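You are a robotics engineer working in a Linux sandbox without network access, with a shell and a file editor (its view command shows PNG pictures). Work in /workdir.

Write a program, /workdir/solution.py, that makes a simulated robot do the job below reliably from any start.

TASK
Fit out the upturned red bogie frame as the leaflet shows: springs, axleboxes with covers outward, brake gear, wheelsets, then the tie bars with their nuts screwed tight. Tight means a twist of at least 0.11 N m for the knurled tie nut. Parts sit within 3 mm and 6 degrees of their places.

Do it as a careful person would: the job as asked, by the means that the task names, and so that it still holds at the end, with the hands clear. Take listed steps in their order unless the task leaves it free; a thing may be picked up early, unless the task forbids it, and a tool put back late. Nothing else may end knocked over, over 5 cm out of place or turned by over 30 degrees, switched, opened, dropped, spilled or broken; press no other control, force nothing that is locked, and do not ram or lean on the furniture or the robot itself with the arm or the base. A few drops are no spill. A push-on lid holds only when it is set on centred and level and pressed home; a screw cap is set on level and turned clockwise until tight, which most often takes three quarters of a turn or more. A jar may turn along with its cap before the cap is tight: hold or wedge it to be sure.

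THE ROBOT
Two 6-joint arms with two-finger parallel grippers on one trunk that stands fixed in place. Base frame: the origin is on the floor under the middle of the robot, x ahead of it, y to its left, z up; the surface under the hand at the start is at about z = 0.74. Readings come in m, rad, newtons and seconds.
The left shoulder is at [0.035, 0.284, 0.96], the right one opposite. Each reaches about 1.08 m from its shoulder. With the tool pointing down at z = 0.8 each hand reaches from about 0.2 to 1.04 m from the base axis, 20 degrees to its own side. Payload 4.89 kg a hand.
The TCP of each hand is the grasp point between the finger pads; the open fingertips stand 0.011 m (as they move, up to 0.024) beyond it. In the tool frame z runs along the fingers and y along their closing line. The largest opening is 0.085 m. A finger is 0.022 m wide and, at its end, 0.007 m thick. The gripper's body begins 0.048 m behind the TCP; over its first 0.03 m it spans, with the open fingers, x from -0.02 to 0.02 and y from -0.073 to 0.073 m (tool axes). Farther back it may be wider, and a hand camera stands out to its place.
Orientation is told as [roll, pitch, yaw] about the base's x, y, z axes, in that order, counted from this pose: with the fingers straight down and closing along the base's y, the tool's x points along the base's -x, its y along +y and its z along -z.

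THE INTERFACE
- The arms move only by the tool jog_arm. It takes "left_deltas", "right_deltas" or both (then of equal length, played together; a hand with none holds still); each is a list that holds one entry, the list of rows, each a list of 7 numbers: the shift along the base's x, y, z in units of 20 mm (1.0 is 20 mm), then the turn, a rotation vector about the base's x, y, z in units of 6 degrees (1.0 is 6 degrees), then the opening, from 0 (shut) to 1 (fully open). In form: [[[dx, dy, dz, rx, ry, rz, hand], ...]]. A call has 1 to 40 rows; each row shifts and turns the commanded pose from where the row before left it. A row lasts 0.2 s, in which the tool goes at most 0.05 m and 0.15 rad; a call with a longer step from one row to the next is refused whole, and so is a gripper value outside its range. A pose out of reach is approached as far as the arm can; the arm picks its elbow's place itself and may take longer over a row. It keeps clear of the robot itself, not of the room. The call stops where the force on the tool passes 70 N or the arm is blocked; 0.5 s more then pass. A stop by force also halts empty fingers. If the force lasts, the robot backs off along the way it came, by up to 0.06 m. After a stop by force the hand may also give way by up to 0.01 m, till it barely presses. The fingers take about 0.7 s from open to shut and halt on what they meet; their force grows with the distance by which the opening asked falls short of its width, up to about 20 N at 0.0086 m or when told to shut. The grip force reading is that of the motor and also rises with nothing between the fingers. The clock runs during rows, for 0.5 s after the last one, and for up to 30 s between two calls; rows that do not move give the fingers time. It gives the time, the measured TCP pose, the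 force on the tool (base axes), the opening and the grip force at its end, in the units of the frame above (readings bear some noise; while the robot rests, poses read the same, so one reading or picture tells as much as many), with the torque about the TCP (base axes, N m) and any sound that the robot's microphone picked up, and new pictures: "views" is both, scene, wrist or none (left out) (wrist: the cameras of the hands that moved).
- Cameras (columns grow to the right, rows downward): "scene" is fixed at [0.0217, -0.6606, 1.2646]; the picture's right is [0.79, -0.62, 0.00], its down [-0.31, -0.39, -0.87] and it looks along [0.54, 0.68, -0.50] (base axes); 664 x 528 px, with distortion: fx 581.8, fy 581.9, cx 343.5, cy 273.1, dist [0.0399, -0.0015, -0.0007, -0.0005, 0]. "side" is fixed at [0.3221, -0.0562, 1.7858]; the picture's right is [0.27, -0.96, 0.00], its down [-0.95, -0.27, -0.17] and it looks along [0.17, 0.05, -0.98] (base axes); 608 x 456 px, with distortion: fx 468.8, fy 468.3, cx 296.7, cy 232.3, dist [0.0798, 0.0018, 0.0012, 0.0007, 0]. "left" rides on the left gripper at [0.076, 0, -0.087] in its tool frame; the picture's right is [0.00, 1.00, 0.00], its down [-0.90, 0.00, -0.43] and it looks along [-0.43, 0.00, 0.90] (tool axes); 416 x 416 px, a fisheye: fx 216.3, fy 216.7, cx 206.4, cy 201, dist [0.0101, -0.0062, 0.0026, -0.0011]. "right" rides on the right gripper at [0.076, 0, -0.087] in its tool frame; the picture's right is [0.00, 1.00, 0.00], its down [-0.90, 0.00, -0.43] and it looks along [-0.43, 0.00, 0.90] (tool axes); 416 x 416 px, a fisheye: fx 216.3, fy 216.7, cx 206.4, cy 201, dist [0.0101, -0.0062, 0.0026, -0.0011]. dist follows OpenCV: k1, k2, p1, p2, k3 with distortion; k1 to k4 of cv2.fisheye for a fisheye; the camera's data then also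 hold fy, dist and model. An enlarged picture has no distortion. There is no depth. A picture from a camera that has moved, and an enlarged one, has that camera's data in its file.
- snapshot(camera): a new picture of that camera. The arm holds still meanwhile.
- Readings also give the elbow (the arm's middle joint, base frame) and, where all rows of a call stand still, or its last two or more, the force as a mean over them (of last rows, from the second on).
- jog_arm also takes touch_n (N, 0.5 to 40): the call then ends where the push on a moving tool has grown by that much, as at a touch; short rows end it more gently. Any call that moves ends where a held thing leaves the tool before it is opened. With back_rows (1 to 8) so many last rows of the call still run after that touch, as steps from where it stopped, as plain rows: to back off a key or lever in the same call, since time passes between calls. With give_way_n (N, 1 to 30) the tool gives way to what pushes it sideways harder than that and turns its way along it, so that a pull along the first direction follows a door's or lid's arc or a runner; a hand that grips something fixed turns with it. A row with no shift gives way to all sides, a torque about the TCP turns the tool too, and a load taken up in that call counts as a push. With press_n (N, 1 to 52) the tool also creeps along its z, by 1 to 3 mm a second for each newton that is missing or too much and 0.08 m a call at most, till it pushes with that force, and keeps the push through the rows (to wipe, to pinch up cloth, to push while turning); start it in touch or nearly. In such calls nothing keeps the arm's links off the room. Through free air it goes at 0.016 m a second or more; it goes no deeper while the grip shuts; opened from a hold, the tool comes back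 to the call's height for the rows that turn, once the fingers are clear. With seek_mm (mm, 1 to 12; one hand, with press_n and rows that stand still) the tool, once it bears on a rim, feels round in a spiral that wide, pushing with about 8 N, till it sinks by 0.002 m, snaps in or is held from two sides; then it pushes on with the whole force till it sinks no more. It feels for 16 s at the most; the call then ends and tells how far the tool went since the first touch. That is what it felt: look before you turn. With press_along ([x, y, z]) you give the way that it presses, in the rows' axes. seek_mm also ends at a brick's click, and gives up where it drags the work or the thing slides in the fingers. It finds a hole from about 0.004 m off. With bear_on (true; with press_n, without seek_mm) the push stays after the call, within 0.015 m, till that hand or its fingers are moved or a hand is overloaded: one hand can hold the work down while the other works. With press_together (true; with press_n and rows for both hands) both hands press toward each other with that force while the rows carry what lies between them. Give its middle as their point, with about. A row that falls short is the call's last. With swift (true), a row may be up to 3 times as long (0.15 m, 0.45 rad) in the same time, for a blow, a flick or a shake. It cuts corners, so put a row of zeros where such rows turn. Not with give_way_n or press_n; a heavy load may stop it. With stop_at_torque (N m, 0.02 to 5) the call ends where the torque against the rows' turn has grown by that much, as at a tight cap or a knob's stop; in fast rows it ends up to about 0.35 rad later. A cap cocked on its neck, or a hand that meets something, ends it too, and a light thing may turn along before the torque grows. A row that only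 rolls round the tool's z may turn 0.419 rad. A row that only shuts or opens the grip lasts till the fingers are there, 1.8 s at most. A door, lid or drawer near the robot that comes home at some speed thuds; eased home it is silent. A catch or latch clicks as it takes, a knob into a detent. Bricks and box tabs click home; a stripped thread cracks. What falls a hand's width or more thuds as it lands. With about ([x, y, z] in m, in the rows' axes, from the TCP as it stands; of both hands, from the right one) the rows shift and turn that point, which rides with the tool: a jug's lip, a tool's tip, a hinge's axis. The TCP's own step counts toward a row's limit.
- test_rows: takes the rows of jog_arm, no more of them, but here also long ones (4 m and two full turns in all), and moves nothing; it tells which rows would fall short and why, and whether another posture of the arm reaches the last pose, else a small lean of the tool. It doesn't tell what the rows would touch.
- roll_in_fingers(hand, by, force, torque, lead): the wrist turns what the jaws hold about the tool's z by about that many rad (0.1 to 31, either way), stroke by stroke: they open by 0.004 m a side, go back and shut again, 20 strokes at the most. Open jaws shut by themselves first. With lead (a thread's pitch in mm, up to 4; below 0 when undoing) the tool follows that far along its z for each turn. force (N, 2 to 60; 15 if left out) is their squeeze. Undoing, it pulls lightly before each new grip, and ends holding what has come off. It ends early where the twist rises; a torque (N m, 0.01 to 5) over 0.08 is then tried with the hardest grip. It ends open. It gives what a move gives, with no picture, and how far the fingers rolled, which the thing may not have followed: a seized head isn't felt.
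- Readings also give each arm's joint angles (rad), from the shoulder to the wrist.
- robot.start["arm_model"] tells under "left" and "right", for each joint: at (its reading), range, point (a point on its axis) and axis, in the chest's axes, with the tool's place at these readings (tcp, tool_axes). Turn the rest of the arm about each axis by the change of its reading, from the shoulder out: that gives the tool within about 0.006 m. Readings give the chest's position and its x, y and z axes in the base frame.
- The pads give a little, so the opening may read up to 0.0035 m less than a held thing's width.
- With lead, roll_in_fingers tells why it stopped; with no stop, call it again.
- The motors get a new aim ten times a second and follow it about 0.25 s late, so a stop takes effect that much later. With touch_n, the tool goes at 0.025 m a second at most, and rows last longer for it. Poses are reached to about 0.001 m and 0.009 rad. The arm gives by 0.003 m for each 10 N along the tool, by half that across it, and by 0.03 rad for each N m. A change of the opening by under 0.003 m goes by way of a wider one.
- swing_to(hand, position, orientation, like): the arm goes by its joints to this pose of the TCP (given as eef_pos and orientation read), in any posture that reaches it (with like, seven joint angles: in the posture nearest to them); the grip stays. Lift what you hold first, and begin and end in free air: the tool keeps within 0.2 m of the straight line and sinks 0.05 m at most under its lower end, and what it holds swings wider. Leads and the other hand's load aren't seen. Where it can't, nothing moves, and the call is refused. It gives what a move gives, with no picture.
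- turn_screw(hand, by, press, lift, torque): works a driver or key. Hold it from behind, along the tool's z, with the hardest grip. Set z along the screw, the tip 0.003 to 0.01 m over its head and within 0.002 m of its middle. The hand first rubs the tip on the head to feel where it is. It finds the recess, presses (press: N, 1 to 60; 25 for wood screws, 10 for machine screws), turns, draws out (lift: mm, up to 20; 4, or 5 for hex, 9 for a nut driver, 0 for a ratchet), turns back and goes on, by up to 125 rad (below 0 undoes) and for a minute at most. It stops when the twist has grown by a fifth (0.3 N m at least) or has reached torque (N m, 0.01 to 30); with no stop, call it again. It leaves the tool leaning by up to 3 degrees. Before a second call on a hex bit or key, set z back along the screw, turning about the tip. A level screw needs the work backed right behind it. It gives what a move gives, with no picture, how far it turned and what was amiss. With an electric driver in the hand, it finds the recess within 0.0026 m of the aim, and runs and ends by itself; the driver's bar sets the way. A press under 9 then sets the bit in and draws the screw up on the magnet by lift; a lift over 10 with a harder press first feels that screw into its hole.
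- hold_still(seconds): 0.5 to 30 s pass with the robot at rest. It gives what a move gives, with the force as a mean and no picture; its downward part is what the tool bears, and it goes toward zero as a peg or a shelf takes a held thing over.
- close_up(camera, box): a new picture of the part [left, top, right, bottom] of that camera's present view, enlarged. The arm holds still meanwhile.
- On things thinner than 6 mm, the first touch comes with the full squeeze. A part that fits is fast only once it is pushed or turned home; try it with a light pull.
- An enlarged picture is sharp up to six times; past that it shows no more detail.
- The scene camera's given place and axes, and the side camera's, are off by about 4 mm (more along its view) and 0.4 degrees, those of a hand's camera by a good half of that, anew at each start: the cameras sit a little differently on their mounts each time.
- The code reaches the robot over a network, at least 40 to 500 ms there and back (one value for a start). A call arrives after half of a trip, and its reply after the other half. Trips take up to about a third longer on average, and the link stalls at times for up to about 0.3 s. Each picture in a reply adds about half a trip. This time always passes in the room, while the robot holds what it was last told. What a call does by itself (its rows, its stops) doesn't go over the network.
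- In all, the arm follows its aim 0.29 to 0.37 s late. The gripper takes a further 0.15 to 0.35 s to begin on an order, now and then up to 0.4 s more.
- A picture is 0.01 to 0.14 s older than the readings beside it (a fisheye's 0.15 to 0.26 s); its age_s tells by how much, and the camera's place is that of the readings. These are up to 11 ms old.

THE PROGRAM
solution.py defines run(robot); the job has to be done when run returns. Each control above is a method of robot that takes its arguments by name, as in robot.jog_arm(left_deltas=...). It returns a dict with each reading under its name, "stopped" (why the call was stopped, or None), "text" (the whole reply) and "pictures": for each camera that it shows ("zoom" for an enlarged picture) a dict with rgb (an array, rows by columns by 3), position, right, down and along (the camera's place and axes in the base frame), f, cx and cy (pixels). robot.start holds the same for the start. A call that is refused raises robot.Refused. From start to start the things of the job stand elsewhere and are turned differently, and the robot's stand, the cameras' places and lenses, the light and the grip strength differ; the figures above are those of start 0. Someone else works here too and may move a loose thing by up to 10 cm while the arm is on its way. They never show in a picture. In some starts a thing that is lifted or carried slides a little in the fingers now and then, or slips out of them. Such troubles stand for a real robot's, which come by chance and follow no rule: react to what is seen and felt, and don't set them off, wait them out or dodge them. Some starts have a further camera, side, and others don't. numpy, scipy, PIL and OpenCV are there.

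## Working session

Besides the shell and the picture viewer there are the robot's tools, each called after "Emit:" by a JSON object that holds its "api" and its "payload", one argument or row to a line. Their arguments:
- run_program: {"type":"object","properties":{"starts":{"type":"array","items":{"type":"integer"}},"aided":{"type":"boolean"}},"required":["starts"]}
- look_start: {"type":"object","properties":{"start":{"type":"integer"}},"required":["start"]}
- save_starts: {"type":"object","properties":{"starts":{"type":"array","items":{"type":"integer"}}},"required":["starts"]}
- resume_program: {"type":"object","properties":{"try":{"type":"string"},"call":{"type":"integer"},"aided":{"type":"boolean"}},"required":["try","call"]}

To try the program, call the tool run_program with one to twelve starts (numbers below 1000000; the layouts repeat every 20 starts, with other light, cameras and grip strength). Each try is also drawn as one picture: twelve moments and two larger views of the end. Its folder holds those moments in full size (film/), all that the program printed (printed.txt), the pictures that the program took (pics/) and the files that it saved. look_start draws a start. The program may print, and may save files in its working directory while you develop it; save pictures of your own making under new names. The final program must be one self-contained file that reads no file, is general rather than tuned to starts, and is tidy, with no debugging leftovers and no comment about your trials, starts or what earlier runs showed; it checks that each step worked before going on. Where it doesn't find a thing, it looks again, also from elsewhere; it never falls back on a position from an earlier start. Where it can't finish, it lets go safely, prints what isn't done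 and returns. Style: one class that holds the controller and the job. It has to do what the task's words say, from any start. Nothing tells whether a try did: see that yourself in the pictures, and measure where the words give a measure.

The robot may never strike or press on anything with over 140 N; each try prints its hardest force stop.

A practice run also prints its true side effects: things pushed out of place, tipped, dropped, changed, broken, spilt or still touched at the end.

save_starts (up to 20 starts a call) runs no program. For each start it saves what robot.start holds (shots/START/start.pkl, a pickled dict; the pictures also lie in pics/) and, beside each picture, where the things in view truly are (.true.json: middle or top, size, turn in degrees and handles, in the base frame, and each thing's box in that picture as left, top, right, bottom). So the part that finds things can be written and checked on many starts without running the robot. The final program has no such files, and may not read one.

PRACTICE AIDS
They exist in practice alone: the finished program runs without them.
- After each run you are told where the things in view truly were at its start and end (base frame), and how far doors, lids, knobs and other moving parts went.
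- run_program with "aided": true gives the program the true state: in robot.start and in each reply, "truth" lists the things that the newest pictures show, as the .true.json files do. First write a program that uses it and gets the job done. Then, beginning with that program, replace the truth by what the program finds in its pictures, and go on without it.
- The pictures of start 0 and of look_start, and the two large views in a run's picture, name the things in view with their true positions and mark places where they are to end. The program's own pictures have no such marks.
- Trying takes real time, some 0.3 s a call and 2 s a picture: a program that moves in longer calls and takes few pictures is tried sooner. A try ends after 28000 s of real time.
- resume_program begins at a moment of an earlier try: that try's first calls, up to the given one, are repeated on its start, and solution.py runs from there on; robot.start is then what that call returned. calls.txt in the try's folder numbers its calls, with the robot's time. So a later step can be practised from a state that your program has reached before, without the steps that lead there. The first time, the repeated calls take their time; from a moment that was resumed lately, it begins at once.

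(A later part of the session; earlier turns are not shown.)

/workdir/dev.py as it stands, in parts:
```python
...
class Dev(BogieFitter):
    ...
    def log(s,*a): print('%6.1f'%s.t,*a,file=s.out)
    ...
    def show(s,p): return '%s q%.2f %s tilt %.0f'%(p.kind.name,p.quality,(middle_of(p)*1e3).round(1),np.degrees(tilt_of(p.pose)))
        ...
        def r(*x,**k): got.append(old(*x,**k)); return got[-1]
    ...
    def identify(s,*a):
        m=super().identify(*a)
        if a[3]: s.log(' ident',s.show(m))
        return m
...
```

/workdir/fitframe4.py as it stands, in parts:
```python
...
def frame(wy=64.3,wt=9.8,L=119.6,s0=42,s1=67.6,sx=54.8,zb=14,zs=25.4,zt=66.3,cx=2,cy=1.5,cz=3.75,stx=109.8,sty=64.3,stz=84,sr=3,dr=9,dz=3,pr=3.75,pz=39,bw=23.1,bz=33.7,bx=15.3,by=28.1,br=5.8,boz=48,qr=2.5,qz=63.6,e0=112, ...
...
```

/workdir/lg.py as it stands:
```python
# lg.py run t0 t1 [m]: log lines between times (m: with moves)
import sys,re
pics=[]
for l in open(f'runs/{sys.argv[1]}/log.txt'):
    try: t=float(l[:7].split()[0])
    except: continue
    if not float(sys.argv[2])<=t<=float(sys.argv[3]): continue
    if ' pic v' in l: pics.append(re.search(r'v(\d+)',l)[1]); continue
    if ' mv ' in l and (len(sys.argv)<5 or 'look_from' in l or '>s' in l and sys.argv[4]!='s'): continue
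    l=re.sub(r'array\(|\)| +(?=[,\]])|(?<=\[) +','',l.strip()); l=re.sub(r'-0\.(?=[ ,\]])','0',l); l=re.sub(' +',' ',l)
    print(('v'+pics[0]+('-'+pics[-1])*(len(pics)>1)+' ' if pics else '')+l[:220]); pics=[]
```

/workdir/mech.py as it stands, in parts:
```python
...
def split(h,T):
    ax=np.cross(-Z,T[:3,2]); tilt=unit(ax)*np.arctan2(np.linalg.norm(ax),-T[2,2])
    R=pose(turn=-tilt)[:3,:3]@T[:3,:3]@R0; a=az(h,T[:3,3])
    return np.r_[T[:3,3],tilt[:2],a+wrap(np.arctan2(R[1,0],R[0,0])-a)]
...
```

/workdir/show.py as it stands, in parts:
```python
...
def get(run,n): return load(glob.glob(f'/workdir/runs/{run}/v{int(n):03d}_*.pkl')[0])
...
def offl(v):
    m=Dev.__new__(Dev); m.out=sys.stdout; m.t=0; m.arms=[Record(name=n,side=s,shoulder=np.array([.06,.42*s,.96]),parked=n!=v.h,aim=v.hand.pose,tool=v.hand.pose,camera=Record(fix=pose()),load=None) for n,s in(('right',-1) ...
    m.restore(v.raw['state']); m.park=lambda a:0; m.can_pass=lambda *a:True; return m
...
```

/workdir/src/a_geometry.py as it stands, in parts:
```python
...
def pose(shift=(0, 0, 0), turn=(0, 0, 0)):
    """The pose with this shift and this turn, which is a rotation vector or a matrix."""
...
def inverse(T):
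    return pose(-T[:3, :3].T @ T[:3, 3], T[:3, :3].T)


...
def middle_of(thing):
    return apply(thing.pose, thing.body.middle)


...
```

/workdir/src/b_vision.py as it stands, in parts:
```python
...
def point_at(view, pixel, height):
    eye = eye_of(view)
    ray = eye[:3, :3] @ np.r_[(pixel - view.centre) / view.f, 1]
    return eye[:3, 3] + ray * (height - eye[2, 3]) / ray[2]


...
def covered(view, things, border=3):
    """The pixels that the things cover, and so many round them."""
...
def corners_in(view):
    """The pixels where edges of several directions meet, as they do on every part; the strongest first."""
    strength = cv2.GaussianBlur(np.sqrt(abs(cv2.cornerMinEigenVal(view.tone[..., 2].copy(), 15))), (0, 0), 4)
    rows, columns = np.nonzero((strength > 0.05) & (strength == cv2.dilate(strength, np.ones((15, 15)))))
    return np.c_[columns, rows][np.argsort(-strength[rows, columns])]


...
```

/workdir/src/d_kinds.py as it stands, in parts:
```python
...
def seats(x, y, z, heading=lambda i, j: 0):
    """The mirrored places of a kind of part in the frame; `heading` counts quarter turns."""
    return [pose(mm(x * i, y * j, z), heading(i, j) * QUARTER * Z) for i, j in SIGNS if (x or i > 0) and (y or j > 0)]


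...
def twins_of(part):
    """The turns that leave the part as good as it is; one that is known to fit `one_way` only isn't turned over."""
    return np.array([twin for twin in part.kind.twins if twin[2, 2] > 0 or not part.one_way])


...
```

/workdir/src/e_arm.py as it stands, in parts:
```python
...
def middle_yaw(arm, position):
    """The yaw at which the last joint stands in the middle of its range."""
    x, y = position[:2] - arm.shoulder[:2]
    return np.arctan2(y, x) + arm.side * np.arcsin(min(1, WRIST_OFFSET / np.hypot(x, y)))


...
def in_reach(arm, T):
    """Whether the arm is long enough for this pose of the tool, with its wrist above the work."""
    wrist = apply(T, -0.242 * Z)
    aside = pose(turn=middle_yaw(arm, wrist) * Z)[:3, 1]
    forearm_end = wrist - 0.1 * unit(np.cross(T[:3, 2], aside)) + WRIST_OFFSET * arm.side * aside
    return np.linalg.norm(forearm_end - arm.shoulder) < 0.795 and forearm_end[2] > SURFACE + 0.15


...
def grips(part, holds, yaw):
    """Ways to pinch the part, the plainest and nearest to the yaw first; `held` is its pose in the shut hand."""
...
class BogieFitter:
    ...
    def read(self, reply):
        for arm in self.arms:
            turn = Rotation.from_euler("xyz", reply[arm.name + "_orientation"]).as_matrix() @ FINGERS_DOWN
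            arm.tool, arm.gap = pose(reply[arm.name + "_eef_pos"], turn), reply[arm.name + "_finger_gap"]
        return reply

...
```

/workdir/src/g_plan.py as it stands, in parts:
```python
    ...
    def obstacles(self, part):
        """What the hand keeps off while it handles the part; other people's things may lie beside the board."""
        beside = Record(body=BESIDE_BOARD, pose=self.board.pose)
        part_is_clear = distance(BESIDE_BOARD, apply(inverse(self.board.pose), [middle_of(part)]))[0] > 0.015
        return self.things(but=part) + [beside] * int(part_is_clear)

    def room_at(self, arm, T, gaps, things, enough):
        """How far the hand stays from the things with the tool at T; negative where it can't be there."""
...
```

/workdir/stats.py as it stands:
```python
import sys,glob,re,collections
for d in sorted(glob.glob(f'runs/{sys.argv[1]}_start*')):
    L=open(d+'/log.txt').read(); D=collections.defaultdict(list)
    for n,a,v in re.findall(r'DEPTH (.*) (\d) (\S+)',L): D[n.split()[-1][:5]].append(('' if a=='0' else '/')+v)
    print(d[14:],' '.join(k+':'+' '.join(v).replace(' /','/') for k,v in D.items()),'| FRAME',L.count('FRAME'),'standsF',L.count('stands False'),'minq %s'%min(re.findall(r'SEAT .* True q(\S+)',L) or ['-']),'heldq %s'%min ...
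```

```bash
cd /workdir && python lg.py 013_start61 555 600 m | cut -c1-200; echo; python lg.py 013_start61 735 830 | cut -c1-200;  echo; python lg.py 013_start61 930 1110 m | cut -c1-200
```

```text
v071-072 560.1 stands True q0.67 [0.5 -0.4] 0.02
560.1 SEAT axlebox True q0.74 [0.1 -0.1 0.3] tilt 0.9 cpu 62
565.5 mv r park True [480.7 -518.5 1069.8] [0. 0 0] e [0.7 1.5 -0.2] 0.006 gap 84.7 [-0.6, 0.0, 0.8]
v073-074 573.3 ident brake beam q0.65 [764.2 249.8 761.8] tilt 0
573.3 plan brake beam ('left', [0., 0, -0.99], [0, 0, -3.03], [0, 2.2, 13.5], 'gap 28 margin 7.0' cpu 0.1
577.6 mv l pick>t False [767.1 247.4 811.3] [0. 0 -0.99] e [4.8 -1.1 1.] 0.003 gap 27.9 [-0.3, -0.1, -0.4] STOP ["left joints allow a turn about the tool's z of: [2.094, -3.84]"]
v075 579.0 mv l pick True [761.1 250.4 800.2] [0. 0 -0.99] e [-1. 1.8 0.4] 0.004 gap 27.9 [0.6, 0.0, 0.3]
585.1 mv l pick True [759.5 247.5 773.6] [0.01 0 -0.99] e [-2.6 -1.1 -1.7] 0.006 gap 27.9 [-0.1, 0.5, 0.7]
585.1 pregrasp brake beam q0.67 [-0.1 0.1 0] [0. 0. -0.1]
585.1 !! Trying again: the fingers met something by the brake beam.
586.0 mv l release True [759.6 247.5 773.7] [0.01 0 -0.99] e [-2.2 -0.9 -1.4] 0.005 gap 27.9 [0.4, -0.3, -0.7]
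587.2 mv l release True [759.6 247.5 773.7] [0.01 0 -0.99] e [-1.6 -0.7 -1.] 0.004 gap 27.9 [-0.2, -0.3, 0.4]
589.5 mv l release True [761.7 247.2 904.5] [0.01 0 -0.99] e [0.5 -0.9 -0.5] 0.004 gap 27.9 [-0.4, -0.1, 0.0]
v076-077 596.3 ident brake beam q0.61 [764.3 249.6 761.8] tilt 0

735.4 pregrasp brake link q0.86 [-0.2 -0.1 0] [0. 0. 0]
v097 739.5 held brake link q0.76 [0. 0.4 0.3] [0. -0.2 0]
739.5 stands True q0.71 [-0.1 -0.4] 0.04
750.0 DEPTH brake link 0 13.6
v098 753.0 held brake link q0.69 [0. 0.3 0.3] [0. -0.1 0]
753.0 stands True q0.71 [0. -0.3] 0.03
764.0 DEPTH brake link 1 0.4
v099-100 775.6 stands True q0.67 [0. -0.1] -0.00
775.6 SEAT brake link False q0.00 [1. -0.2 0.5] tilt 1.4 cpu 70
775.6 !! Trying again: the brake link isn't seen in its place.
v101-102 791.3 SCAN [0, 0, 0, 0, 2, 2, 4] cpu 0 []
v103-104 797.9 stands True q0.67 [0.1 0.1] 0.02
797.9 SEAT brake link True q0.84 [1.1 -0.3 0.2] tilt 0.4 cpu 71
v105-106 805.5 ident wheelset q0.63 [550.2 314.4 780.1] tilt 0
805.5 plan wheelset ('left', [0., 0., 0], [0, 0, 0.11], [0., 0., 14.3], 'gap 30 margin 7.0' cpu 0.0
v107 817.8 pregrasp wheelset q0.55 [0. 0.3 -0.1] [0 0. 0.1]
v108-109 821.1 held wheelset q0.70 [-0.1 0.5 -0.7] [0. -0.1 0]
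821.1 stands True q0.71 [0 0.1] 0.03

930.7 mv l insert False [626. 140.6 848.8] [0 -0.01 -1.46] e [0.7 0.2 5.1] 0.006 gap 12.4 [-0.1, 0.2, 0.3] TOUCH
930.7 DEPTH tie bar 0 1.1
931.6 mv l release True [625.9 140.5 848.8] [0 -0.01 -1.46] e [0.5 0.1 0.] 0.006 gap 12.4 [-0.5, 1.6, 0.6]
933.0 mv l release True [626. 140.5 848.8] [0 -0.01 -1.46] e [0.4 0. 0.] 0.004 gap 20.4 [-0.1, 0.1, 0.7]
934.5 mv l release True [625.6 140.3 905.7] [0 -0.01 -1.46] e [0.1 -0.2 0.7] 0.004 gap 20.4 [0.0, 0.3, -0.4]
v124-125 941.9 stands True q0.58 [0.2 0.1] -0.05
941.9 SEAT tie bar True q0.55 [0.5 -0.5 0.2] tilt 1.9 cpu 79
v126-127 949.8 ident tie bar q0.65 [783.7 -16.8 753.3] tilt 13
949.8 plan tie bar ('left', [0, 0.23, -1.42], [0, 0, -1.46], [0, 0, 23.9], 'gap 28 margin 7.0' cpu 0.0
954.2 mv l pick>t True [795.9 -14.8 809.] [0 0.23 -1.42] e [-1.3 1.8 -1.7] 0.006 gap 27.9 [0.8, 0.4, 0.1]
v128 955.5 mv l pick True [794.1 -16.8 799.8] [0 0.23 -1.42] e [-0.6 -0.2 -0.7] 0.005 gap 27.9 [-0.2, -0.1, 0.5]
958.8 mv l pick True [788. -16.7 776.8] [0 0.23 -1.42] e [-1.1 0 0.2] 0.005 gap 27.9 [-0.5, -1.5, 0.2]
960.5 mv l pick True [788.1 -16.8 777.] [0. 0.23 -1.42] e [-0.7 -0.1 0.3] 0.005 gap 12.2 [1.3, 0.3, 1.3]
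960.5 pregrasp tie bar q0.47 [-0.1 0. 0.] [0 0. -0.1]
962.6 mv l insert>t False [713.8 23.4 901.7] [-0.04 0.13 -1.44] e [214.2 -91.1 20.9] 0.133 gap 0.0 [1.3, -0.1, -1.8] STOP ["left joints allow a turn about the tool's z of: [1.92, -4.014]", 'stopped in
962.6 !! Trying again: the tie bar slipped out.
963.6 mv l release True [714.5 21. 903.6] [-0.04 0.12 -1.44] e [0.7 -2.4 1.9] 0.002 gap 0.0 [0.3, -0.3, -0.1]
965.1 mv l release True [714.5 21. 903.7] [-0.04 0.12 -1.44] e [0.2 -0.8 0.7] 0.001 gap 8.1 [1.2, -0.4, 0.0]
966.5 mv l release True [716.9 21.7 925.2] [-0.04 0.12 -1.44] e [0. -0.9 1.4] 0.001 gap 8.1 [-0.7, 0.5, 0.7]
v129-130 975.0 SCAN [0, 0, 0, 0, 0, 1, 4] cpu 4 ['tie bar q0.40 [810.8 -16. 746.7] tilt 90']
v131-132 986.4 SCAN [0, 0, 0, 0, 0, 1, 4] cpu 0 []
v133-134 993.5 stands True q0.71 [0.3 0.1] -0.01
993.5 SEAT tie bar False q0.20 [0.7 -1.5 -0.7] tilt 1.1 cpu 84
v135-136 1002.1 ident tie bar q0.44 [811.7 -15.1 748.5] tilt 86
1002.1 ident tie bar q0.50 [811.9 -15.2 747.] tilt 90
1002.1 plan tie bar None cpu 0.0
1002.1 plan tie bar None cpu 0.4
1002.1 plan tie bar None cpu 0.4
1002.1 plan tie bar ('left', [0, 0, 0.11], [0., 0., -1.57], [9.1, 0, 15.9], 'gap 76 margin 7.0' cpu 0.1
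1017.0 mv l park True [475.8 520.8 1068.5] [0 0 0.] e [-4.2 0.8 -1.5] 0.004 gap 84.9 [-0.3, -0.1, -0.1]
1017.0 plan tie bar ('right', [0.6, 0., 1.57], [-0.84, -0.49, 2.1], [3.4, 0., 19.7], 'gap 76 margin 7.0' cpu 0.2
1022.6 mv l pick>t False [821.9 -13.2 802.7] [0. 0. 0.12] e [1. 0.9 4.8] 0.005 gap 76.2 [0.1, -0.6, -0.2] STOP ["left joints allow a turn about the tool's z of: [3.491, -2.443]"]
v137 1024.0 mv l pick True [819.6 -14.2 784.9] [0. 0. 0.11] e [-0.9 0.2 -2.5] 0.004 gap 76.2 [-0.1, -0.1, -0.2]
1028.2 mv l pick False [819.6 -15.5 768.2] [0. 0 0.12] e [-0.9 -1. 5.3] 0.005 gap 76.2 [-0.7, -0.2, 1.4] TOUCH
1028.2 pregrasp tie bar q0.45 [-0.4 -0.4 0.1] [0 0. 0.1]
1028.2 !! Trying again: the fingers met something by the tie bar.
1029.2 mv l release True [819.6 -15.5 768.3] [0. 0 0.12] e [-0.7 -0.8 0.1] 0.004 gap 76.2 [1.4, -0.8, 0.1]
1030.3 mv l release True [819.6 -15.5 768.3] [0 -0.01 0.12] e [-0.5 -0.6 0.1] 0.003 gap 76.2 [-1.1, -0.8, 0.7]
1032.6 mv l release True [820.7 -15.8 903.6] [0 -0.01 0.12] e [0.6 -0.9 -1.4] 0.005 gap 76.2 [-0.5, 0.9, 0.0]
v138-139 1039.3 ident tie bar q0.48 [811.6 -14.8 748.7] tilt 86
1039.3 ident tie bar q0.53 [811.8 -15.3 747.] tilt 90
v140-141 1049.0 stands True q0.72 [0.1 0] 0.00
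1049.0 SEAT tie bar False q0.27 [1. -0.1 7.3] tilt 2.6 cpu 98
v142-143 1057.5 ident tie bar q0.51 [812.7 -16.2 749.8] tilt 74
1057.5 ident tie bar q0.51 [812.7 -16.2 749.8] tilt 74
1057.5 plan tie bar None cpu 0.0
1057.5 plan tie bar None cpu 0.5
1057.5 plan tie bar None cpu 0.5
1057.5 plan tie bar ('left', [0.01, -0.15, -3.03], [0.13, 0., 1.57], [-9.1, 0, 16.3], 'gap 76 margin 7.0' cpu 0.0
1072.4 mv l park True [481.8 520.6 1069.6] [0 0. 0] e [1.8 0.6 -0.4] 0.005 gap 84.8 [-0.1, -0.1, 0.3]
1072.4 plan tie bar ('right', [0.6, 0., 1.57], [-0.84, -0.49, 2.1], [3.4, 0, 19.7], 'gap 76 margin 7.0' cpu 0.2
1079.3 mv l pick>t True [813.9 -19.1 801.3] [0.01 -0.15 -3.03] e [0 -3.4 -0.6] 0.004 gap 76.1 [0.1, 0.1, 0.7]
v144 1079.3 pregrasp tie bar q0.23 [1.3 0.6 0] [0. 0. 0.8]
1079.3 !! Trying again: the tie bar is no longer where it was.
1080.3 mv l release True [814. -19.1 801.5] [0.01 -0.15 -3.03] e [0.1 -2.9 -0.3] 0.003 gap 76.1 [0.6, -0.8, 0.5]
1081.5 mv l release True [814. -19.1 801.5] [0.01 -0.15 -3.03] e [0.1 -2.1 -0.2] 0.002 gap 76.1 [-0.4, -0.4, -0.6]
1083.6 mv l release True [810.7 -17.6 903.4] [0.01 -0.15 -3.03] e [-0.1 -0.4 -1.6] 0.001 gap 76.1 [-0.1, 0.5, 0.2]
v145-146 1090.2 ident tie bar q0.48 [812.5 -15.6 745.5] tilt 79
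1090.2 ident tie bar q0.42 [811.6 -15.4 747.3] tilt 90
v147-148 1099.9 stands True q0.69 [0.4 -0.1] -0.01
1099.9 SEAT tie bar False q0.28 [1.1 -0.4 7.] tilt 2.9 cpu 112
v149-150 1108.5 ident tie bar q0.50 [810.8 -16.2 747.] tilt 95
1108.5 ident tie bar q0.50 [810.8 -16.2 747.] tilt 95
1108.5 plan tie bar None cpu 0.0
1108.5 plan tie bar None cpu 0.4
1108.5 plan tie bar None cpu 0.3
1108.5 plan tie bar None cpu 1.1
1108.5 plan tie bar None cpu 1.2
1108.5 plan tie bar None cpu 1.1
1108.5 plan tie bar None cpu 1.1
1108.5 plan tie bar None cpu 1.1
1108.5 plan tie bar None cpu 1.1
1108.5 plan tie bar None cpu 1.1
1108.5 !! Trying again: the tie bar can't be gripped where it lies.
1108.5 ABORT
```

```bash
cd /workdir && python show.py 013_start61 4 0.6 135 136 137 144 149 150 013_start73 71 013_start72 85 -o; python lg.py 013_start79 0 130 | cut -c1-900; python lg.py 013_start79 1000 1850 | grep -v "stands\|held\|pregr" | cut -c1-200
```

```text
v001 5.1 LEVEL [456.9 98.7 749.] [0 0. 90.3] q0.59
v002-011 49.6 FRAME [455.7 99.8 748.7] [0 0. 89.9] q0.66 ['[-1.3 -0.8 -3.8] [0 0.1 0.4]', '[-3.4 1. 1.9] [-0.1 0 0.2]']
v012 57.5 LEVEL [730. 150.3 739.7] [0 0. 2.] q0.61
v013-022 91.0 LEVEL [500.8 99.9 739.8] [0. 0 0] q0.92
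91.0 SCAN [4, 4, 2, 1, 2, 2, 3] cpu 32
v023-024 128.0 ident spring q0.75 [459.4 -320.3 749.1] tilt 0
128.0 plan spring ('right', [0, 0., -1.41], [0, 0, -1.57], [3., 0., 20.3], 'gap 30 margin 7.0' cpu 0.3
1046.0 ROLL [[518.5, -10.5, 850.]] None ['fingers rolled: 15.708', 'strokes: 6']
1080.5 ROLL [[518.6, -10.1, 849.2]] the twist at the wrist rose to the torque asked for ['fingers rolled: 3.526', 'strokes: 4', 'stopped: the twist at the wrist rose to the torque asked for']
1092.1 SEAT nut True q0.80 [0 -0.1 0.3] tilt 0.8 cpu 77
v127-128 1099.4 ident nut q0.83 [438.6 -100.4 755.] tilt 0
1099.4 plan nut ('right', [0, 0, 0.42], [0, 0, 1.57], [0, 0., 20.4], 'gap 31 margin 7.0' cpu 0.2
1127.2 DEPTH nut 0 -0.1 [0.1 1.5]
1139.2 SEAT nut True q0.86 [-0.1 0. 6.2] tilt 1.1 cpu 78
1217.3 ROLL [[391.4, -9.2, 850.8]] None ['fingers rolled: 18.326', 'strokes: 7']
1279.8 ROLL [[390.9, -10.1, 848.]] None ['fingers rolled: 15.708', 'strokes: 6']
1315.9 ROLL [[391., -9.9, 847.8]] the twist at the wrist rose to the torque asked for ['fingers rolled: 4.206', 'strokes: 4', 'stopped: the twist at the wrist rose to the torque asked for']
1327.7 SEAT nut True q0.83 [-0.1 0.1 0.2] tilt 0.4 cpu 79
v135-136 1335.7 ident nut q0.85 [361.4 -317.3 745.9] tilt 0
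1335.7 plan nut ('right', [0., 0., -1.58], [0, 0, -1.57], [3., 0., 20.4], 'gap 31 margin 7.0' cpu 0.4
1362.2 DEPTH nut 0 1.5 [-0.9 0.]
1373.4 SEAT nut True q0.83 [0.2 0.6 5.9] tilt 1.1 cpu 82
1445.7 ROLL [[519.4, 209.7, 850.8]] None ['fingers rolled: 18.326', 'strokes: 7']
1507.5 ROLL [[519.1, 210., 848.9]] None ['fingers rolled: 15.708', 'strokes: 6']
1543.3 ROLL [[519.2, 210.2, 848.8]] the twist at the wrist rose to the torque asked for ['fingers rolled: 4.189', 'strokes: 4', 'stopped: the twist at the wrist rose to the torque asked for']
1554.8 SEAT nut True q0.80 [0.1 0.5 0.3] tilt 0.4 cpu 83
v143-152 1594.2 SCAN [0, 3, 0, 0, 0, 0, 1] cpu 15
v153-154 1616.0 ident nut q0.34 [738.7 -375.9 749.5] tilt 93
1616.0 ident axlebox q0.00 [719.5 -394.2 751.5] tilt 90
v155-156 1625.1 ident axlebox q0.00 [631.4 -406.6 749.6] tilt 0
1625.1 ident axlebox q0.14 [649.3 -393.5 754.] tilt 90
v157-158 1633.8 ident axlebox q0.08 [803.8 -420.4 750.] tilt 0
1633.8 ident axlebox q0.17 [780.4 -415.3 753.8] tilt 90
v159-160 1642.9 ident axlebox q0.10 [655.9 -288. 749.7] tilt 0
1642.9 ident axlebox q0.05 [660.9 -280.1 760.5] tilt 158
v161-170 1692.1 SCAN [0, 0, 0, 0, 0, 0, 0] cpu 12
1692.1 !! Trying again: no nut was found.
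v171-172 1718.7 SCAN [0, 0, 0, 0, 0, 0, 0] cpu 0
1725.8 SEAT nut False q0.00 [-0.2 0.3 1.] tilt 0.3 cpu 123
v175-184 1761.4 SCAN [0, 2, 0, 0, 0, 0, 0] cpu 13
v185-186 1780.9 ident axlebox q0.00 [632.5 -402. 749.7] tilt 0
1780.9 ident axlebox q0.00 [633.6 -416.8 751.8] tilt 90
v187-188 1792.3 ident axlebox q0.23 [649.3 498.6 763.4] tilt 93
1792.3 ident axlebox q0.23 [649.3 498.6 763.4] tilt 93
v189-198 1838.4 SCAN [0, 0, 0, 0, 0, 0, 0] cpu 14
1838.4 !! Trying again: no nut was found.
```

View /workdir/tmp/a.png

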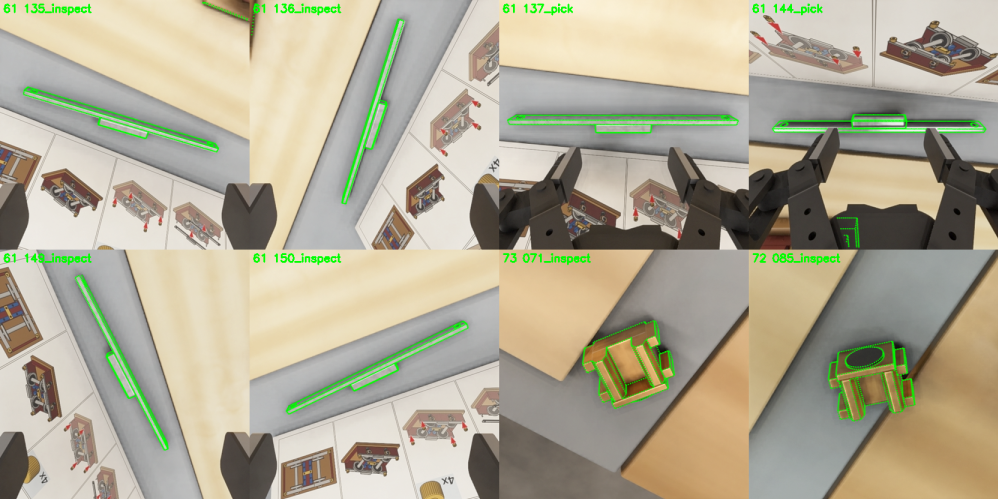

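View /workdir/runs/013_start79/film.png

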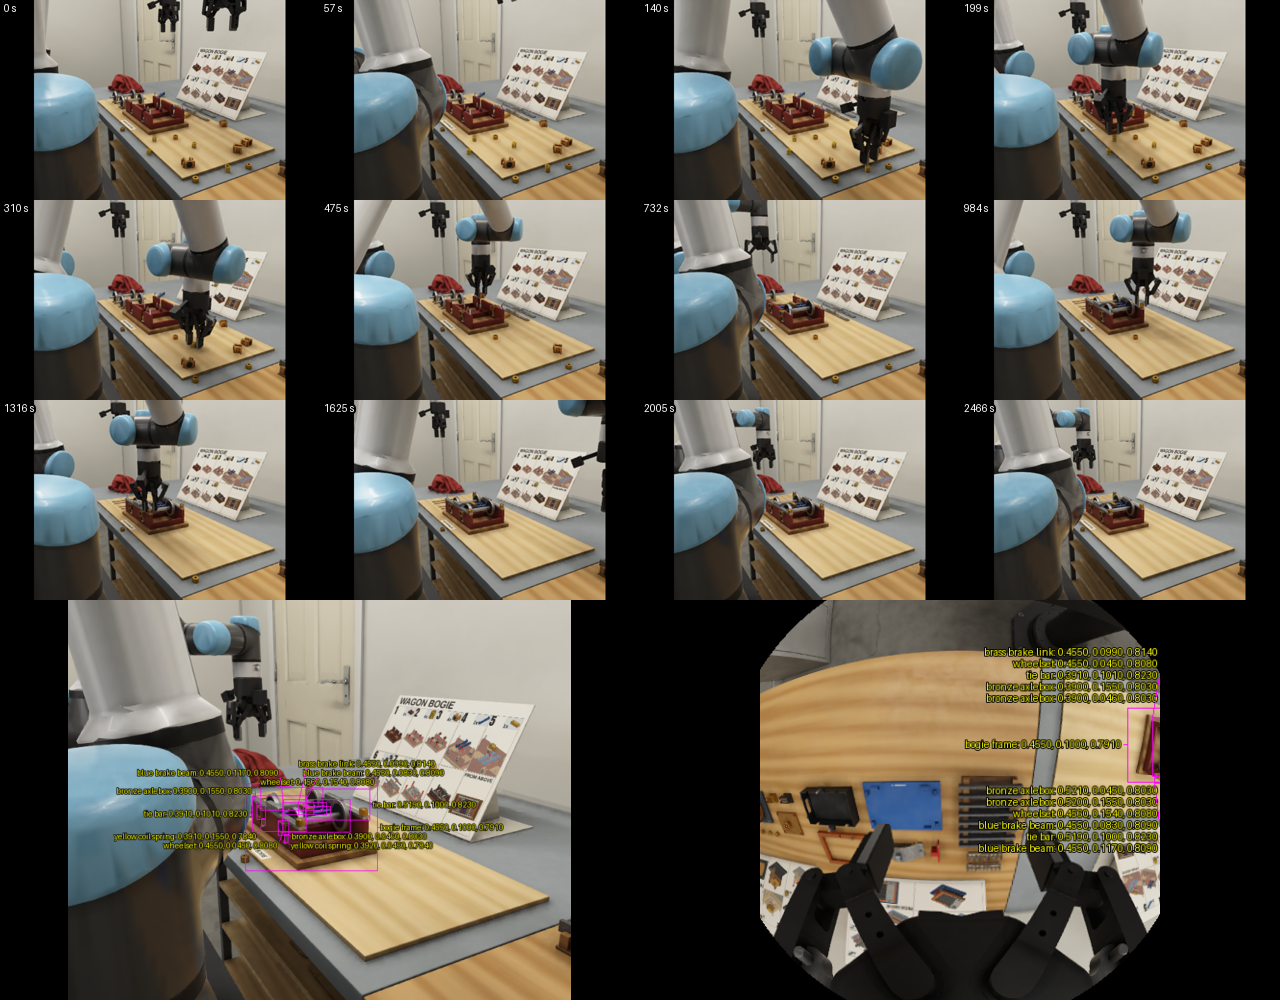

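```bash
cd /workdir && python show.py 013_start79 4 0.55 17 18 19 20 147 148 149 150 165 166 167 168
```

```text
(no output)
```

View /workdir/tmp/a.png

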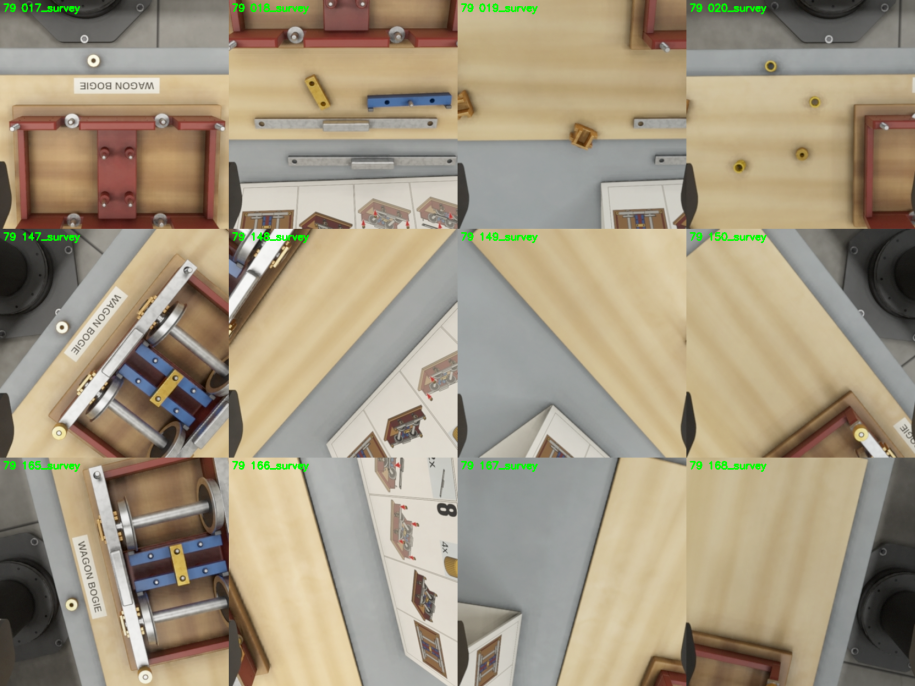

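```bash
cd /workdir && cat > t20.py <<'E'
from show import *
run='013_start79'
for n in 17,147,165:
    v=get(run,n); m=offl(get(run,143)); 
    c=[c for c in corners_in(v) if np.linalg.norm(point_at(v,c,SURFACE+.012)[:2]-[.323,.13])<.03]
    print(n,[(point_at(v,k,SURFACE+.012)*1e3).round() for k in c])
    for col,row in c[:1]:
        t=v.tint[row-7:row+8,col-7:col+8]; print(' share',np.mean(t>.3),np.percentile(t,[10,50,90]).round(2))
        p=point_at(v,np.array([col,row]),SURFACE+.018)
        NUT.colour=(-9,9); r=m.identify(p,[NUT],[v],None,True); print(m.show(r),r.doubt); k=covered(v,[r],0); print(' tint',np.percentile(v.tint[k],[10,25,50,75,90]).round(2),np.percentile(v.rgb[k],[25,50,75],axis=0).tolist())
for run,ns in ('013_start61',(99,100)),('013_start74',(0,)):
    if not ns[0]:
        L=open(f'runs/{run}/log.txt').read().split('SEAT brake link False')[0]; import re; ns=re.findall(r'pic v(\d+)',L)[-2:]
    for n in ns:
        v=get(run,n); r=Record(body=LINK.body,pose=v.raw['state']['frame']@LINK.seats[0]); k=covered(v,[r],0); print(run,n,' tint',np.percentile(v.tint[k],[10,25,50,75,90]).round(2),np.percentile(v.rgb[k],[25,50,75],axis=0).tolist())
E
python t20.py; python stats.py 013
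```

```text
17 [array([350., 119., 752.])]
 share 0.0 [0.06 0.08 0.09]
nut q0.52 [345.7 116.7 756.5] tilt 90 0.0
 tint [0.06 0.07 0.07 0.09 0.16] [[190.0, 181.0, 156.0], [228.0, 223.0, 204.0], [234.0, 229.0, 215.0]]
147 [array([350., 123., 752.]), array([301., 128., 752.])]
 share 0.0 [0.06 0.07 0.08]
nut q0.46 [354.4 126.4 756.5] tilt 90 0.0
 tint [0.07 0.08 0.08 0.09 0.11] [[157.0, 152.0, 141.75], [214.0, 206.0, 189.0], [218.0, 212.0, 196.0]]
165 []
013_start61 99  tint [0.   0.02 0.14 0.32 0.55] [[168.0, 117.0, 80.0], [254.0, 254.0, 199.0], [255.0, 255.0, 248.0]]
013_start61 100  tint [0.13 0.37 0.75 0.82 0.85] [[89.0, 60.0, 47.0], [244.0, 199.0, 85.0], [255.0, 215.0, 94.0]]
013_start74 111  tint [0.06 0.09 0.2  0.36 0.56] [[134.0, 86.0, 57.0], [241.0, 230.0, 164.0], [249.0, 245.0, 216.0]]
013_start74 112  tint [0.08 0.36 0.75 0.83 0.85] [[63.0, 49.0, 40.0], [180.0, 148.0, 62.0], [191.0, 160.0, 69.0]]
61 sprin:-0.0 0.7 0.6 0.1 axleb:-0.5 -0.5 -0.1 -0.1 beam:-0.1 2.8 link:13.6/0.4 wheel:0.9 1.0 bar:1.1 | FRAME 1 standsF 0 minq 0.55 heldq 0.43
64 sprin:0.4 -3.3 -0.5 0.9 axleb:2.7 -1.6 1.7 3.9 beam:0.3 0.1 link:0.2 wheel:0.9 1.0 bar:0.7 0.3 nut:0.8 0.5 -0.2 0.2 | FRAME 2 standsF 1 minq 0.51 heldq 0.55
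66 sprin:-0.1 0.4 -0.5 -0.1 axleb:-0.8 -1.6 16.8/17.4/0.7 -0.0 beam:-0.1 -0.2 link:0.3 wheel:1.2 0.9 bar:0.5 1.1 nut:-0.2 0.2 -4.1 0.9 0.8 | FRAME 2 standsF 0 minq 0.55 heldq 0.56
69 sprin:-0.7 -0.0 -0.5 0.2 axleb:-0.3 -0.8 -1.0 -0.5 beam:-0.1 -0.3 link:-0.4 wheel:1.0 1.1 bar:18.1/18.4/11.3/1.0 0.4 nut:0.3 0.3 -0.1 -0.6 | FRAME 2 standsF 0 minq 0.57 heldq 0.54
70 sprin:0.1 -0.9 0.7 0.1 axleb:-0.2 -1.3 -0.1 0.6 beam:0.3 0.4 link:-0.5 wheel:1.2 1.3 bar:1.1 1.1 nut:-0.1 0.5 1.0 0.7 | FRAME 1 standsF 0 minq 0.49 heldq 0.59
71 sprin:-0.4 0.3 -0.1 -0.5 axleb:0.1 -0.3 -0.1 -0.2 beam:14.6/-0.4 -0.0 link:-0.1 wheel:0.9 1.0 bar:0.9 0.7 nut:0.3 -0.2 0.1 0.5 | FRAME 1 standsF 0 minq 0.57 heldq 0.61
72 sprin:-0.7 0.1 -0.5 -1.0 axleb:-0.9 -0.6 -0.7 | FRAME 1 standsF 0 minq 0.70 heldq 0.62
73 sprin:-0.4 -0.6 0.2 -0.3 axleb:-0.8 -0.6 -0.5 | FRAME 1 standsF 0 minq 0.72 heldq 0.56
74 sprin:0.5 -0.2 -0.6 0.5 axleb:-0.1 -0.8 -1.7 -0.7 beam:-0.3 16.2/15.2/0.5 link:12.8/12.8/-0.2 wheel:0.6 1.2 bar:0.6 0.4 nut:-0.1 -0.2 -0.1 1.0 | FRAME 3 standsF 0 minq 0.58 heldq 0.60
75 sprin:-0.3 -0.2 0.4 -0.5 axleb:-0.4 -0.1 0.7 -0.0 beam:-0.6 -0.2 link:0.7 wheel:0.6 0.8 bar:0.9 1.0 nut:0.3 0.9 0.1 -5.0 1.1 | FRAME 1 standsF 0 minq 0.54 heldq 0.55
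76 sprin:9.8/-0.8 -1.7 -0.1 -0.6 axleb:-0.2 -1.4 0.5 -0.7 beam:-0.3 -0.1 link:0.6 wheel:1.2 1.1 bar:1.2 0.9 nut:-0.2 0.5 0.7 6.4/0.3 | FRAME 2 standsF 1 minq 0.48 heldq 0.51
79 sprin:0.1 -0.4 -0.0 -0.8 axleb:-0.3 0.4 -0.8 -0.1 beam:-0.4 0.2 link:-0.8 wheel:1.2 0.7 bar:0.3 0.6 nut:0.5 -0.1 1.5 | FRAME 1 standsF 0 minq 0.49 heldq 0.49
```

```bash
cd /workdir && sed -i 's/\[.323,.13\])<.03/[.32,.075])<.015/' t20.py && python t20.py | head -14
```

```text
17 [array([318.,  71., 752.])]
 share 0.035555555555555556 [0.1  0.12 0.21]
nut q0.83 [318.2  70.4 745.6] tilt 0 0.0
 tint [0.1  0.11 0.11 0.13 0.15] [[171.5, 161.0, 138.0], [241.0, 234.0, 210.0], [254.0, 250.0, 224.0]]
147 [array([319.,  71., 752.])]
 share 0.05333333333333334 [0.09 0.1  0.22]
nut q0.70 [318.4  70.5 745.6] tilt 0 0.0
 tint [0.08 0.09 0.1  0.14 0.2 ] [[148.25, 139.0, 123.0], [228.0, 222.5, 202.0], [245.0, 243.0, 222.0]]
165 [array([319.,  71., 752.])]
 share 0.21333333333333335 [0.19 0.26 0.38]
nut q0.75 [318.3  70.5 745.6] tilt 0 0.0
 tint [0.18 0.21 0.25 0.27 0.31] [[106.0, 94.0, 69.0], [212.0, 202.0, 158.0], [234.0, 224.0, 174.0]]
013_start61 99  tint [0.   0.02 0.14 0.32 0.55] [[168.0, 117.0, 80.0], [254.0, 254.0, 199.0], [255.0, 255.0, 248.0]]
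013_start61 100  tint [0.13 0.37 0.75 0.82 0.85] [[89.0, 60.0, 47.0], [244.0, 199.0, 85.0], [255.0, 215.0, 94.0]]
```

```bash
cd /workdir && python lg.py 013_start70 1590 2010 | grep -v "stands\|plan nut None\|ROLL" | cut -c1-170; echo; python lg.py 013_start64 470 860 | grep -v "stands\|plan axlebox None" | cut -c1-170
```

```text
1640.3 SEAT nut True q0.81 [0.2 -0.2 -0.3] tilt 0.8 cpu 127
v158-159 1647.9 ident nut q0.82 [792.1 -278.3 754.6] tilt 0
1647.9 plan nut ('right', [0., 0, 0.11], [0, 0, 0.08], [0., 0, 20.4], 'gap 31 margin 7.0' cpu 0.1
v160 1665.3 pregrasp nut q0.81 [-0.4 -0.1 0.] [0 0. 0.]
v161-162 1685.4 ident nut q0.80 [728.9 -237.3 754.6] tilt 0
1685.4 plan nut ('right', [0., 0., 0.19], [0, 0, 0.25], [0., 0., 20.4], 'gap 31 margin 7.0' cpu 0.2
v163 1702.4 pregrasp nut q0.80 [-0.2 0.1 0.] [0 0. 0.]
v164-165 1721.7 ident nut q0.83 [699.2 -237.8 754.9] tilt 0
1721.7 plan nut ('right', [0, 0., 0.01], [0, 0, 0.01], [0, 0., 20.4], 'gap 31 margin 7.0' cpu 0.2
v166 1738.3 pregrasp nut q0.81 [-0.4 -0.4 0.] [0. 0 0.]
v167-168 1758.3 ident nut q0.83 [670.6 -238. 754.6] tilt 0
1758.3 plan nut ('right', [0., 0., -0.05], [0, 0, -0.01], [0., 0, 20.4], 'gap 31 margin 7.0' cpu 0.2
v169 1774.5 pregrasp nut q0.82 [-0.5 0.2 0.] [0 0 0]
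v170-171 1796.2 ident nut q0.81 [699.7 -238.5 754.6] tilt 0
1796.2 plan nut ('right', [0., 0., 0.12], [0, 0, 0.08], [0, 0., 20.4], 'gap 31 margin 7.0' cpu 0.1
v172 1817.2 pregrasp nut q0.80 [-0.2 -0.2 0.] [0 0. 0.]
v173-174 1836.9 ident nut q0.81 [699.6 -238.3 754.7] tilt 0
1836.9 plan nut ('right', [0, 0., 0.03], [0, 0, 0.03], [0, 0., 20.4], 'gap 31 margin 7.0' cpu 0.1
v175 1853.0 pregrasp nut q0.81 [-0.4 -0.3 0.] [0. 0. 0]
1866.9 !! Trying again: the nut can't be brought into a grip for fitting.
v176-177 1877.0 ident nut q0.81 [698.8 -239. 754.6] tilt 0
1885.2 SEAT nut False q0.00 [0.2 -0.6 -0.4] tilt 0.3 cpu 163
v180-181 1893.0 ident nut q0.81 [885.5 -102.1 745.7] tilt 0
1893.0 plan nut ('right', [0, 0., -0.1], [0, 0, 0.03], [0, 0, 22.4], 'gap 31 margin 7.0' cpu 1.9
v182 1911.4 pregrasp nut q0.84 [-0.1 0.1 0.] [0 0 0.]
v183 1915.2 held nut q0.66 [0 0.3 -0.7] [0. 0. 0]
1919.8 DEPTH nut 0 1.0 [0.2 -0.3]
1931.3 SEAT nut True q0.79 [0.2 -0.2 5.9] tilt 0.6 cpu 167

490.1 DEPTH spring 0 0.9
503.5 SEAT spring True q0.72 [0.7 -0.4 0.] tilt 0.6 cpu 65
v059-060 512.7 ident axlebox q0.69 [504.9 -145. 759.6] tilt 0
512.7 plan axlebox ('right', [0, 0, -0.78], [0, 0, -1.57], [0, 0.5, 20.1], 'gap 39 margin 7.0' cpu 0.1
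v061 517.1 pregrasp axlebox q0.01 [-0.3 -0.1 0] [0. 0 0.1]
517.1 !! Trying again: the axlebox is no longer where it was.
v062-063 530.1 ident axlebox q0.00 [497.5 -129.8 759.1] tilt 0
530.1 ident axlebox q0.16 [489.8 -166.9 759.2] tilt 111
v064-065 544.1 SCAN [0, 5, 2, 1, 2, 2, 4] cpu 3 ['axlebox q0.54 [531.4 -195.6 758.1] tilt 0']
556.0 SEAT axlebox False q0.19 [-1.5 -0.2 1.2] tilt 1.4 cpu 74
v068-069 570.1 ident axlebox q0.14 [496. 450.6 756.9] tilt 26
570.1 ident axlebox q0.16 [495. 437.3 751.4] tilt 84
v070-071 587.4 ident axlebox q0.67 [514.8 -366. 755.4] tilt 16
587.4 plan axlebox ('right', [0.14, 0.06, 1.12], [0.15, 0, -1.57], [0, 0.5, 22.1], 'gap 37 margin 2.5' cpu 0.2
v072 607.6 pregrasp axlebox q0.74 [-0.2 -0.1 0] [0. 0. 0.]
v073 613.8 held axlebox q0.66 [0 0.6 0.1] [0 0 0]
629.3 DEPTH axlebox 0 2.7
642.4 SEAT axlebox True q0.67 [-0.1 0.3 0.5] tilt 0.4 cpu 82
v076-077 651.7 ident axlebox q0.68 [531.1 -195.6 759.1] tilt 0
651.7 plan axlebox ('right', [0, 0, -1.], [0, 0, 1.57], [0, 0.5, 20.1], 'gap 39 margin 7.0' cpu 0.0
v078 668.9 pregrasp axlebox q0.77 [-0.1 0. 0.] [0 0 0.1]
v079 674.9 held axlebox q0.66 [0. 0 1.9] [0 -0.1 0.1]
689.5 DEPTH axlebox 0 -1.6
702.9 SEAT axlebox True q0.74 [-0.6 -0.1 0.4] tilt 0.9 cpu 84
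v082-083 712.4 ident axlebox q0.71 [636.6 -292.2 759.2] tilt 0
712.4 plan axlebox ('right', [0., 0, 1.41], [0, 0, -1.57], [0, 0.6, 20.1], 'gap 39 margin 7.0' cpu 0.0
v084 732.5 pregrasp axlebox q0.78 [-0.2 0.3 0.] [0. 0 0]
v085 739.0 held axlebox q0.67 [0 0.1 -1.3] [0. 0. 0]
754.6 DEPTH axlebox 0 1.7
767.2 SEAT axlebox True q0.70 [0.7 0. 0.4] tilt 0.9 cpu 86
v088-089 777.5 ident axlebox q0.67 [691.3 -359.7 756.2] tilt 25
777.5 plan axlebox ('right', [0.07, -0.17, 0.39], [0, 0, -1.57], [0, -0.5, 22.1], 'gap 37 margin 2.5' cpu 0.5
v090 794.8 pregrasp axlebox q0.76 [-0.1 -0.3 0] [0. 0. 0.1]
794.8 !! Trying again: the fingers didn't shut squarely on the axlebox.
v091-092 808.6 ident axlebox q0.65 [691.5 -359.8 755.6] tilt 25
819.9 SEAT axlebox False q0.28 [0.3 0.7 -0.6] tilt 0.8 cpu 91
v095-096 830.7 ident axlebox q0.66 [691.6 -360. 755.5] tilt 25
830.7 plan axlebox ('right', [0.02, -0.04, -2.75], [0.15, 0, 1.57], [0., 0.5, 20.1], 'gap 37 margin 2.5' cpu 0.5
v097 852.4 pregrasp axlebox q0.74 [-0.4 0.3 0.] [0. 0 -0.2]
```

```bash
cd /workdir && python lg.py 013_start70 1680 1725 | cut -c1-170; python lg.py 013_start70 1890 1925 m | cut -c1-170; python lg.py 013_start64 777 796 m | cut -c1-170; cat > t21.py <<'E'
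from show import *
v=get('013_start70',166); m=offl(v)
part=min(m.loose,key=lambda p:np.linalg.norm(middle_of(p)-v.raw['target']))
seat=NUT.seats[sum(p.kind is NUT for p in m.fitted)]; print(fmt(m.frame.pose@seat),[fmt(f.pose) for f in m.fixtures])
arm=m.arms[0]; things=m.obstacles(part)
for g in itertools.islice(grips(part,NUT.holds,middle_yaw(arm,middle_of(part))),1):
    for tg in (m.frame.pose@seat@twins_of(part))[:24:3]:
        T=tg@inverse(g.held); print(fmt(T),in_reach(arm,T),m.room_at(arm,T,(g.width,g.width+.008),things,.004))
E
python t21.py
```

```text
v161-162 1685.4 ident nut q0.80 [728.9 -237.3 754.6] tilt 0
1685.4 plan nut None cpu 5.2
1685.4 plan nut ('right', [0., 0., 0.19], [0, 0, 0.25], [0., 0., 20.4], 'gap 31 margin 7.0' cpu 0.2
v163 1702.4 pregrasp nut q0.80 [-0.2 0.1 0.] [0 0. 0.]
v164-165 1721.7 ident nut q0.83 [699.2 -237.8 754.9] tilt 0
1721.7 plan nut None cpu 4.9
1721.7 plan nut ('right', [0, 0., 0.01], [0, 0, 0.01], [0, 0., 20.4], 'gap 31 margin 7.0' cpu 0.2
v181 1893.0 ident nut q0.81 [885.5 -102.1 745.7] tilt 0
1893.0 plan nut ('right', [0, 0., -0.1], [0, 0, 0.03], [0, 0, 22.4], 'gap 31 margin 7.0' cpu 1.9
1900.3 mv r pick>t True [886.7 -101.8 804.1] [0. 0. -0.1] e [1.2 0.2 1.] 0.004 gap 31.0 [-0.6, -0.2, 0.2]
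v182 1901.7 mv r pick True [885.9 -100.4 793.2] [0. 0. -0.1] e [0.5 1.6 0.6] 0.004 gap 31.0 [-0.4, 0.4, 0.6]
1909.7 mv r pick True [886. -102.2 768.5] [0 0 -0.1] e [0.6 -0.2 0.4] 0.005 gap 31.0 [0.1, 0.4, 0.2]
1911.4 mv r pick True [886. -102.1 768.5] [0 0 -0.1] e [0.5 -0.1 0.3] 0.004 gap 15.4 [-0.3, 0.4, -0.2]
1911.4 pregrasp nut q0.84 [-0.1 0.1 0.] [0 0 0.]
1915.2 mv r insert>t True [683.4 90.3 877.3] [0 0. 0.03] e [0.8 -1.4 -0.2] 0.006 gap 15.4 [0.5, -0.5, -0.2]
v183 1915.2 held nut q0.66 [0 0.3 -0.7] [0. 0. 0]
1915.2 stands True q0.53 [0.7 0.1] 0.04
1917.0 mv r insert True [682.6 91.6 864.] [0 0. 0.03] e [-0.2 0.5 0.2] 0.003 gap 15.4 [0.0, -0.1, -0.2]
1919.8 mv r insert False [682.6 91.2 855.8] [0 0. 0.04] e [-0.2 0.1 5.] 0.004 gap 15.4 [0.0, -0.1, -0.2] TOUCH
1919.8 DEPTH nut 0 1.0 [0.2 -0.3]
1920.7 mv r release True [682.6 91.2 855.8] [0 0. 0.04] e [-0.1 0.1 0] 0.004 gap 15.4 [-0.9, 0.4, -0.8]
1922.3 mv r release True [682.6 91.2 855.8] [0 0. 0.04] e [-0.1 0. 0] 0.003 gap 23.7 [0.6, -0.4, 0.3]
1923.8 mv r release True [682.5 90.9 904.] [0 0. 0.04] e [-0.2 -0.3 -1.] 0.003 gap 23.7 [0.5, -0.4, 0.9]
v089 777.5 ident axlebox q0.67 [691.3 -359.7 756.2] tilt 25
777.5 plan axlebox ('right', [0.07, -0.17, 0.39], [0, 0, -1.57], [0, -0.5, 22.1], 'gap 37 margin 2.5' cpu 0.5
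785.8 mv r pick>t True [681.5 -364.3 813.4] [0.07 -0.17 0.39] e [0.1 -1.2 0.9] 0.004 gap 36.6 [-0.5, 0.4, 0.3]
v090 787.9 mv r pick True [683.9 -362.7 802.4] [0.07 -0.17 0.39] e [0.8 0 0.2] 0.003 gap 36.6 [0.3, 0.1, -0.8]
792.8 mv r pick True [686.9 -361.1 778.5] [0.07 -0.17 0.39] e [-0.3 0 0.4] 0.003 gap 36.6 [0.1, 0.5, -0.7]
794.8 mv r pick True [687.1 -361.4 779.9] [0.07 -0.17 0.39] e [-0.1 -0.3 1.5] 0.003 gap 25.8 [-0.9, -0.5, 3.5]
794.8 pregrasp axlebox q0.76 [-0.1 -0.3 0] [0. 0. 0.1]
794.8 !! Trying again: the fingers didn't shut squarely on the axlebox.
796.0 mv r release True [686.9 -361.5 780.6] [0.07 -0.17 0.39] e [-0.3 -0.4 0.7] 0.003 gap 25.8 [-0.5, -1.1, 1.5]
[682.   91.7 820.9] [-0.   0.  91.8] ['[957.8  60.6 739.9] [-0.   0.  -8.9]', '[649.2 315.3 780.1] [ 0.  -0.   0.1]', '[649.6 215.2 779.4] [-0.  -0.1 -0.1]']
[682.   91.7 847.1] [125.2 129.3  -0. ] True 0.0027951060888280173
[682.   91.7 847.1] [ 66.2 167.4  -0. ] True 0.0027951060888280173
[682.   91.7 847.1] [ -2.9 180.   -0. ] True 0.0027951060888280173
[682.   91.7 847.1] [-71.5 165.2  -0. ] True 0.0027951060888280173
[682.   91.7 847.1] [ 129.3 -125.2    0. ] True 0.0027951060888280173
[682.   91.7 847.1] [167.4 -66.2   0. ] True 0.0027951060888280173
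[682.   91.7 847.1] [180.    2.9   0. ] True 0.0027951060888280173
[682.   91.7 847.1] [165.2  71.5   0. ] True -1
```

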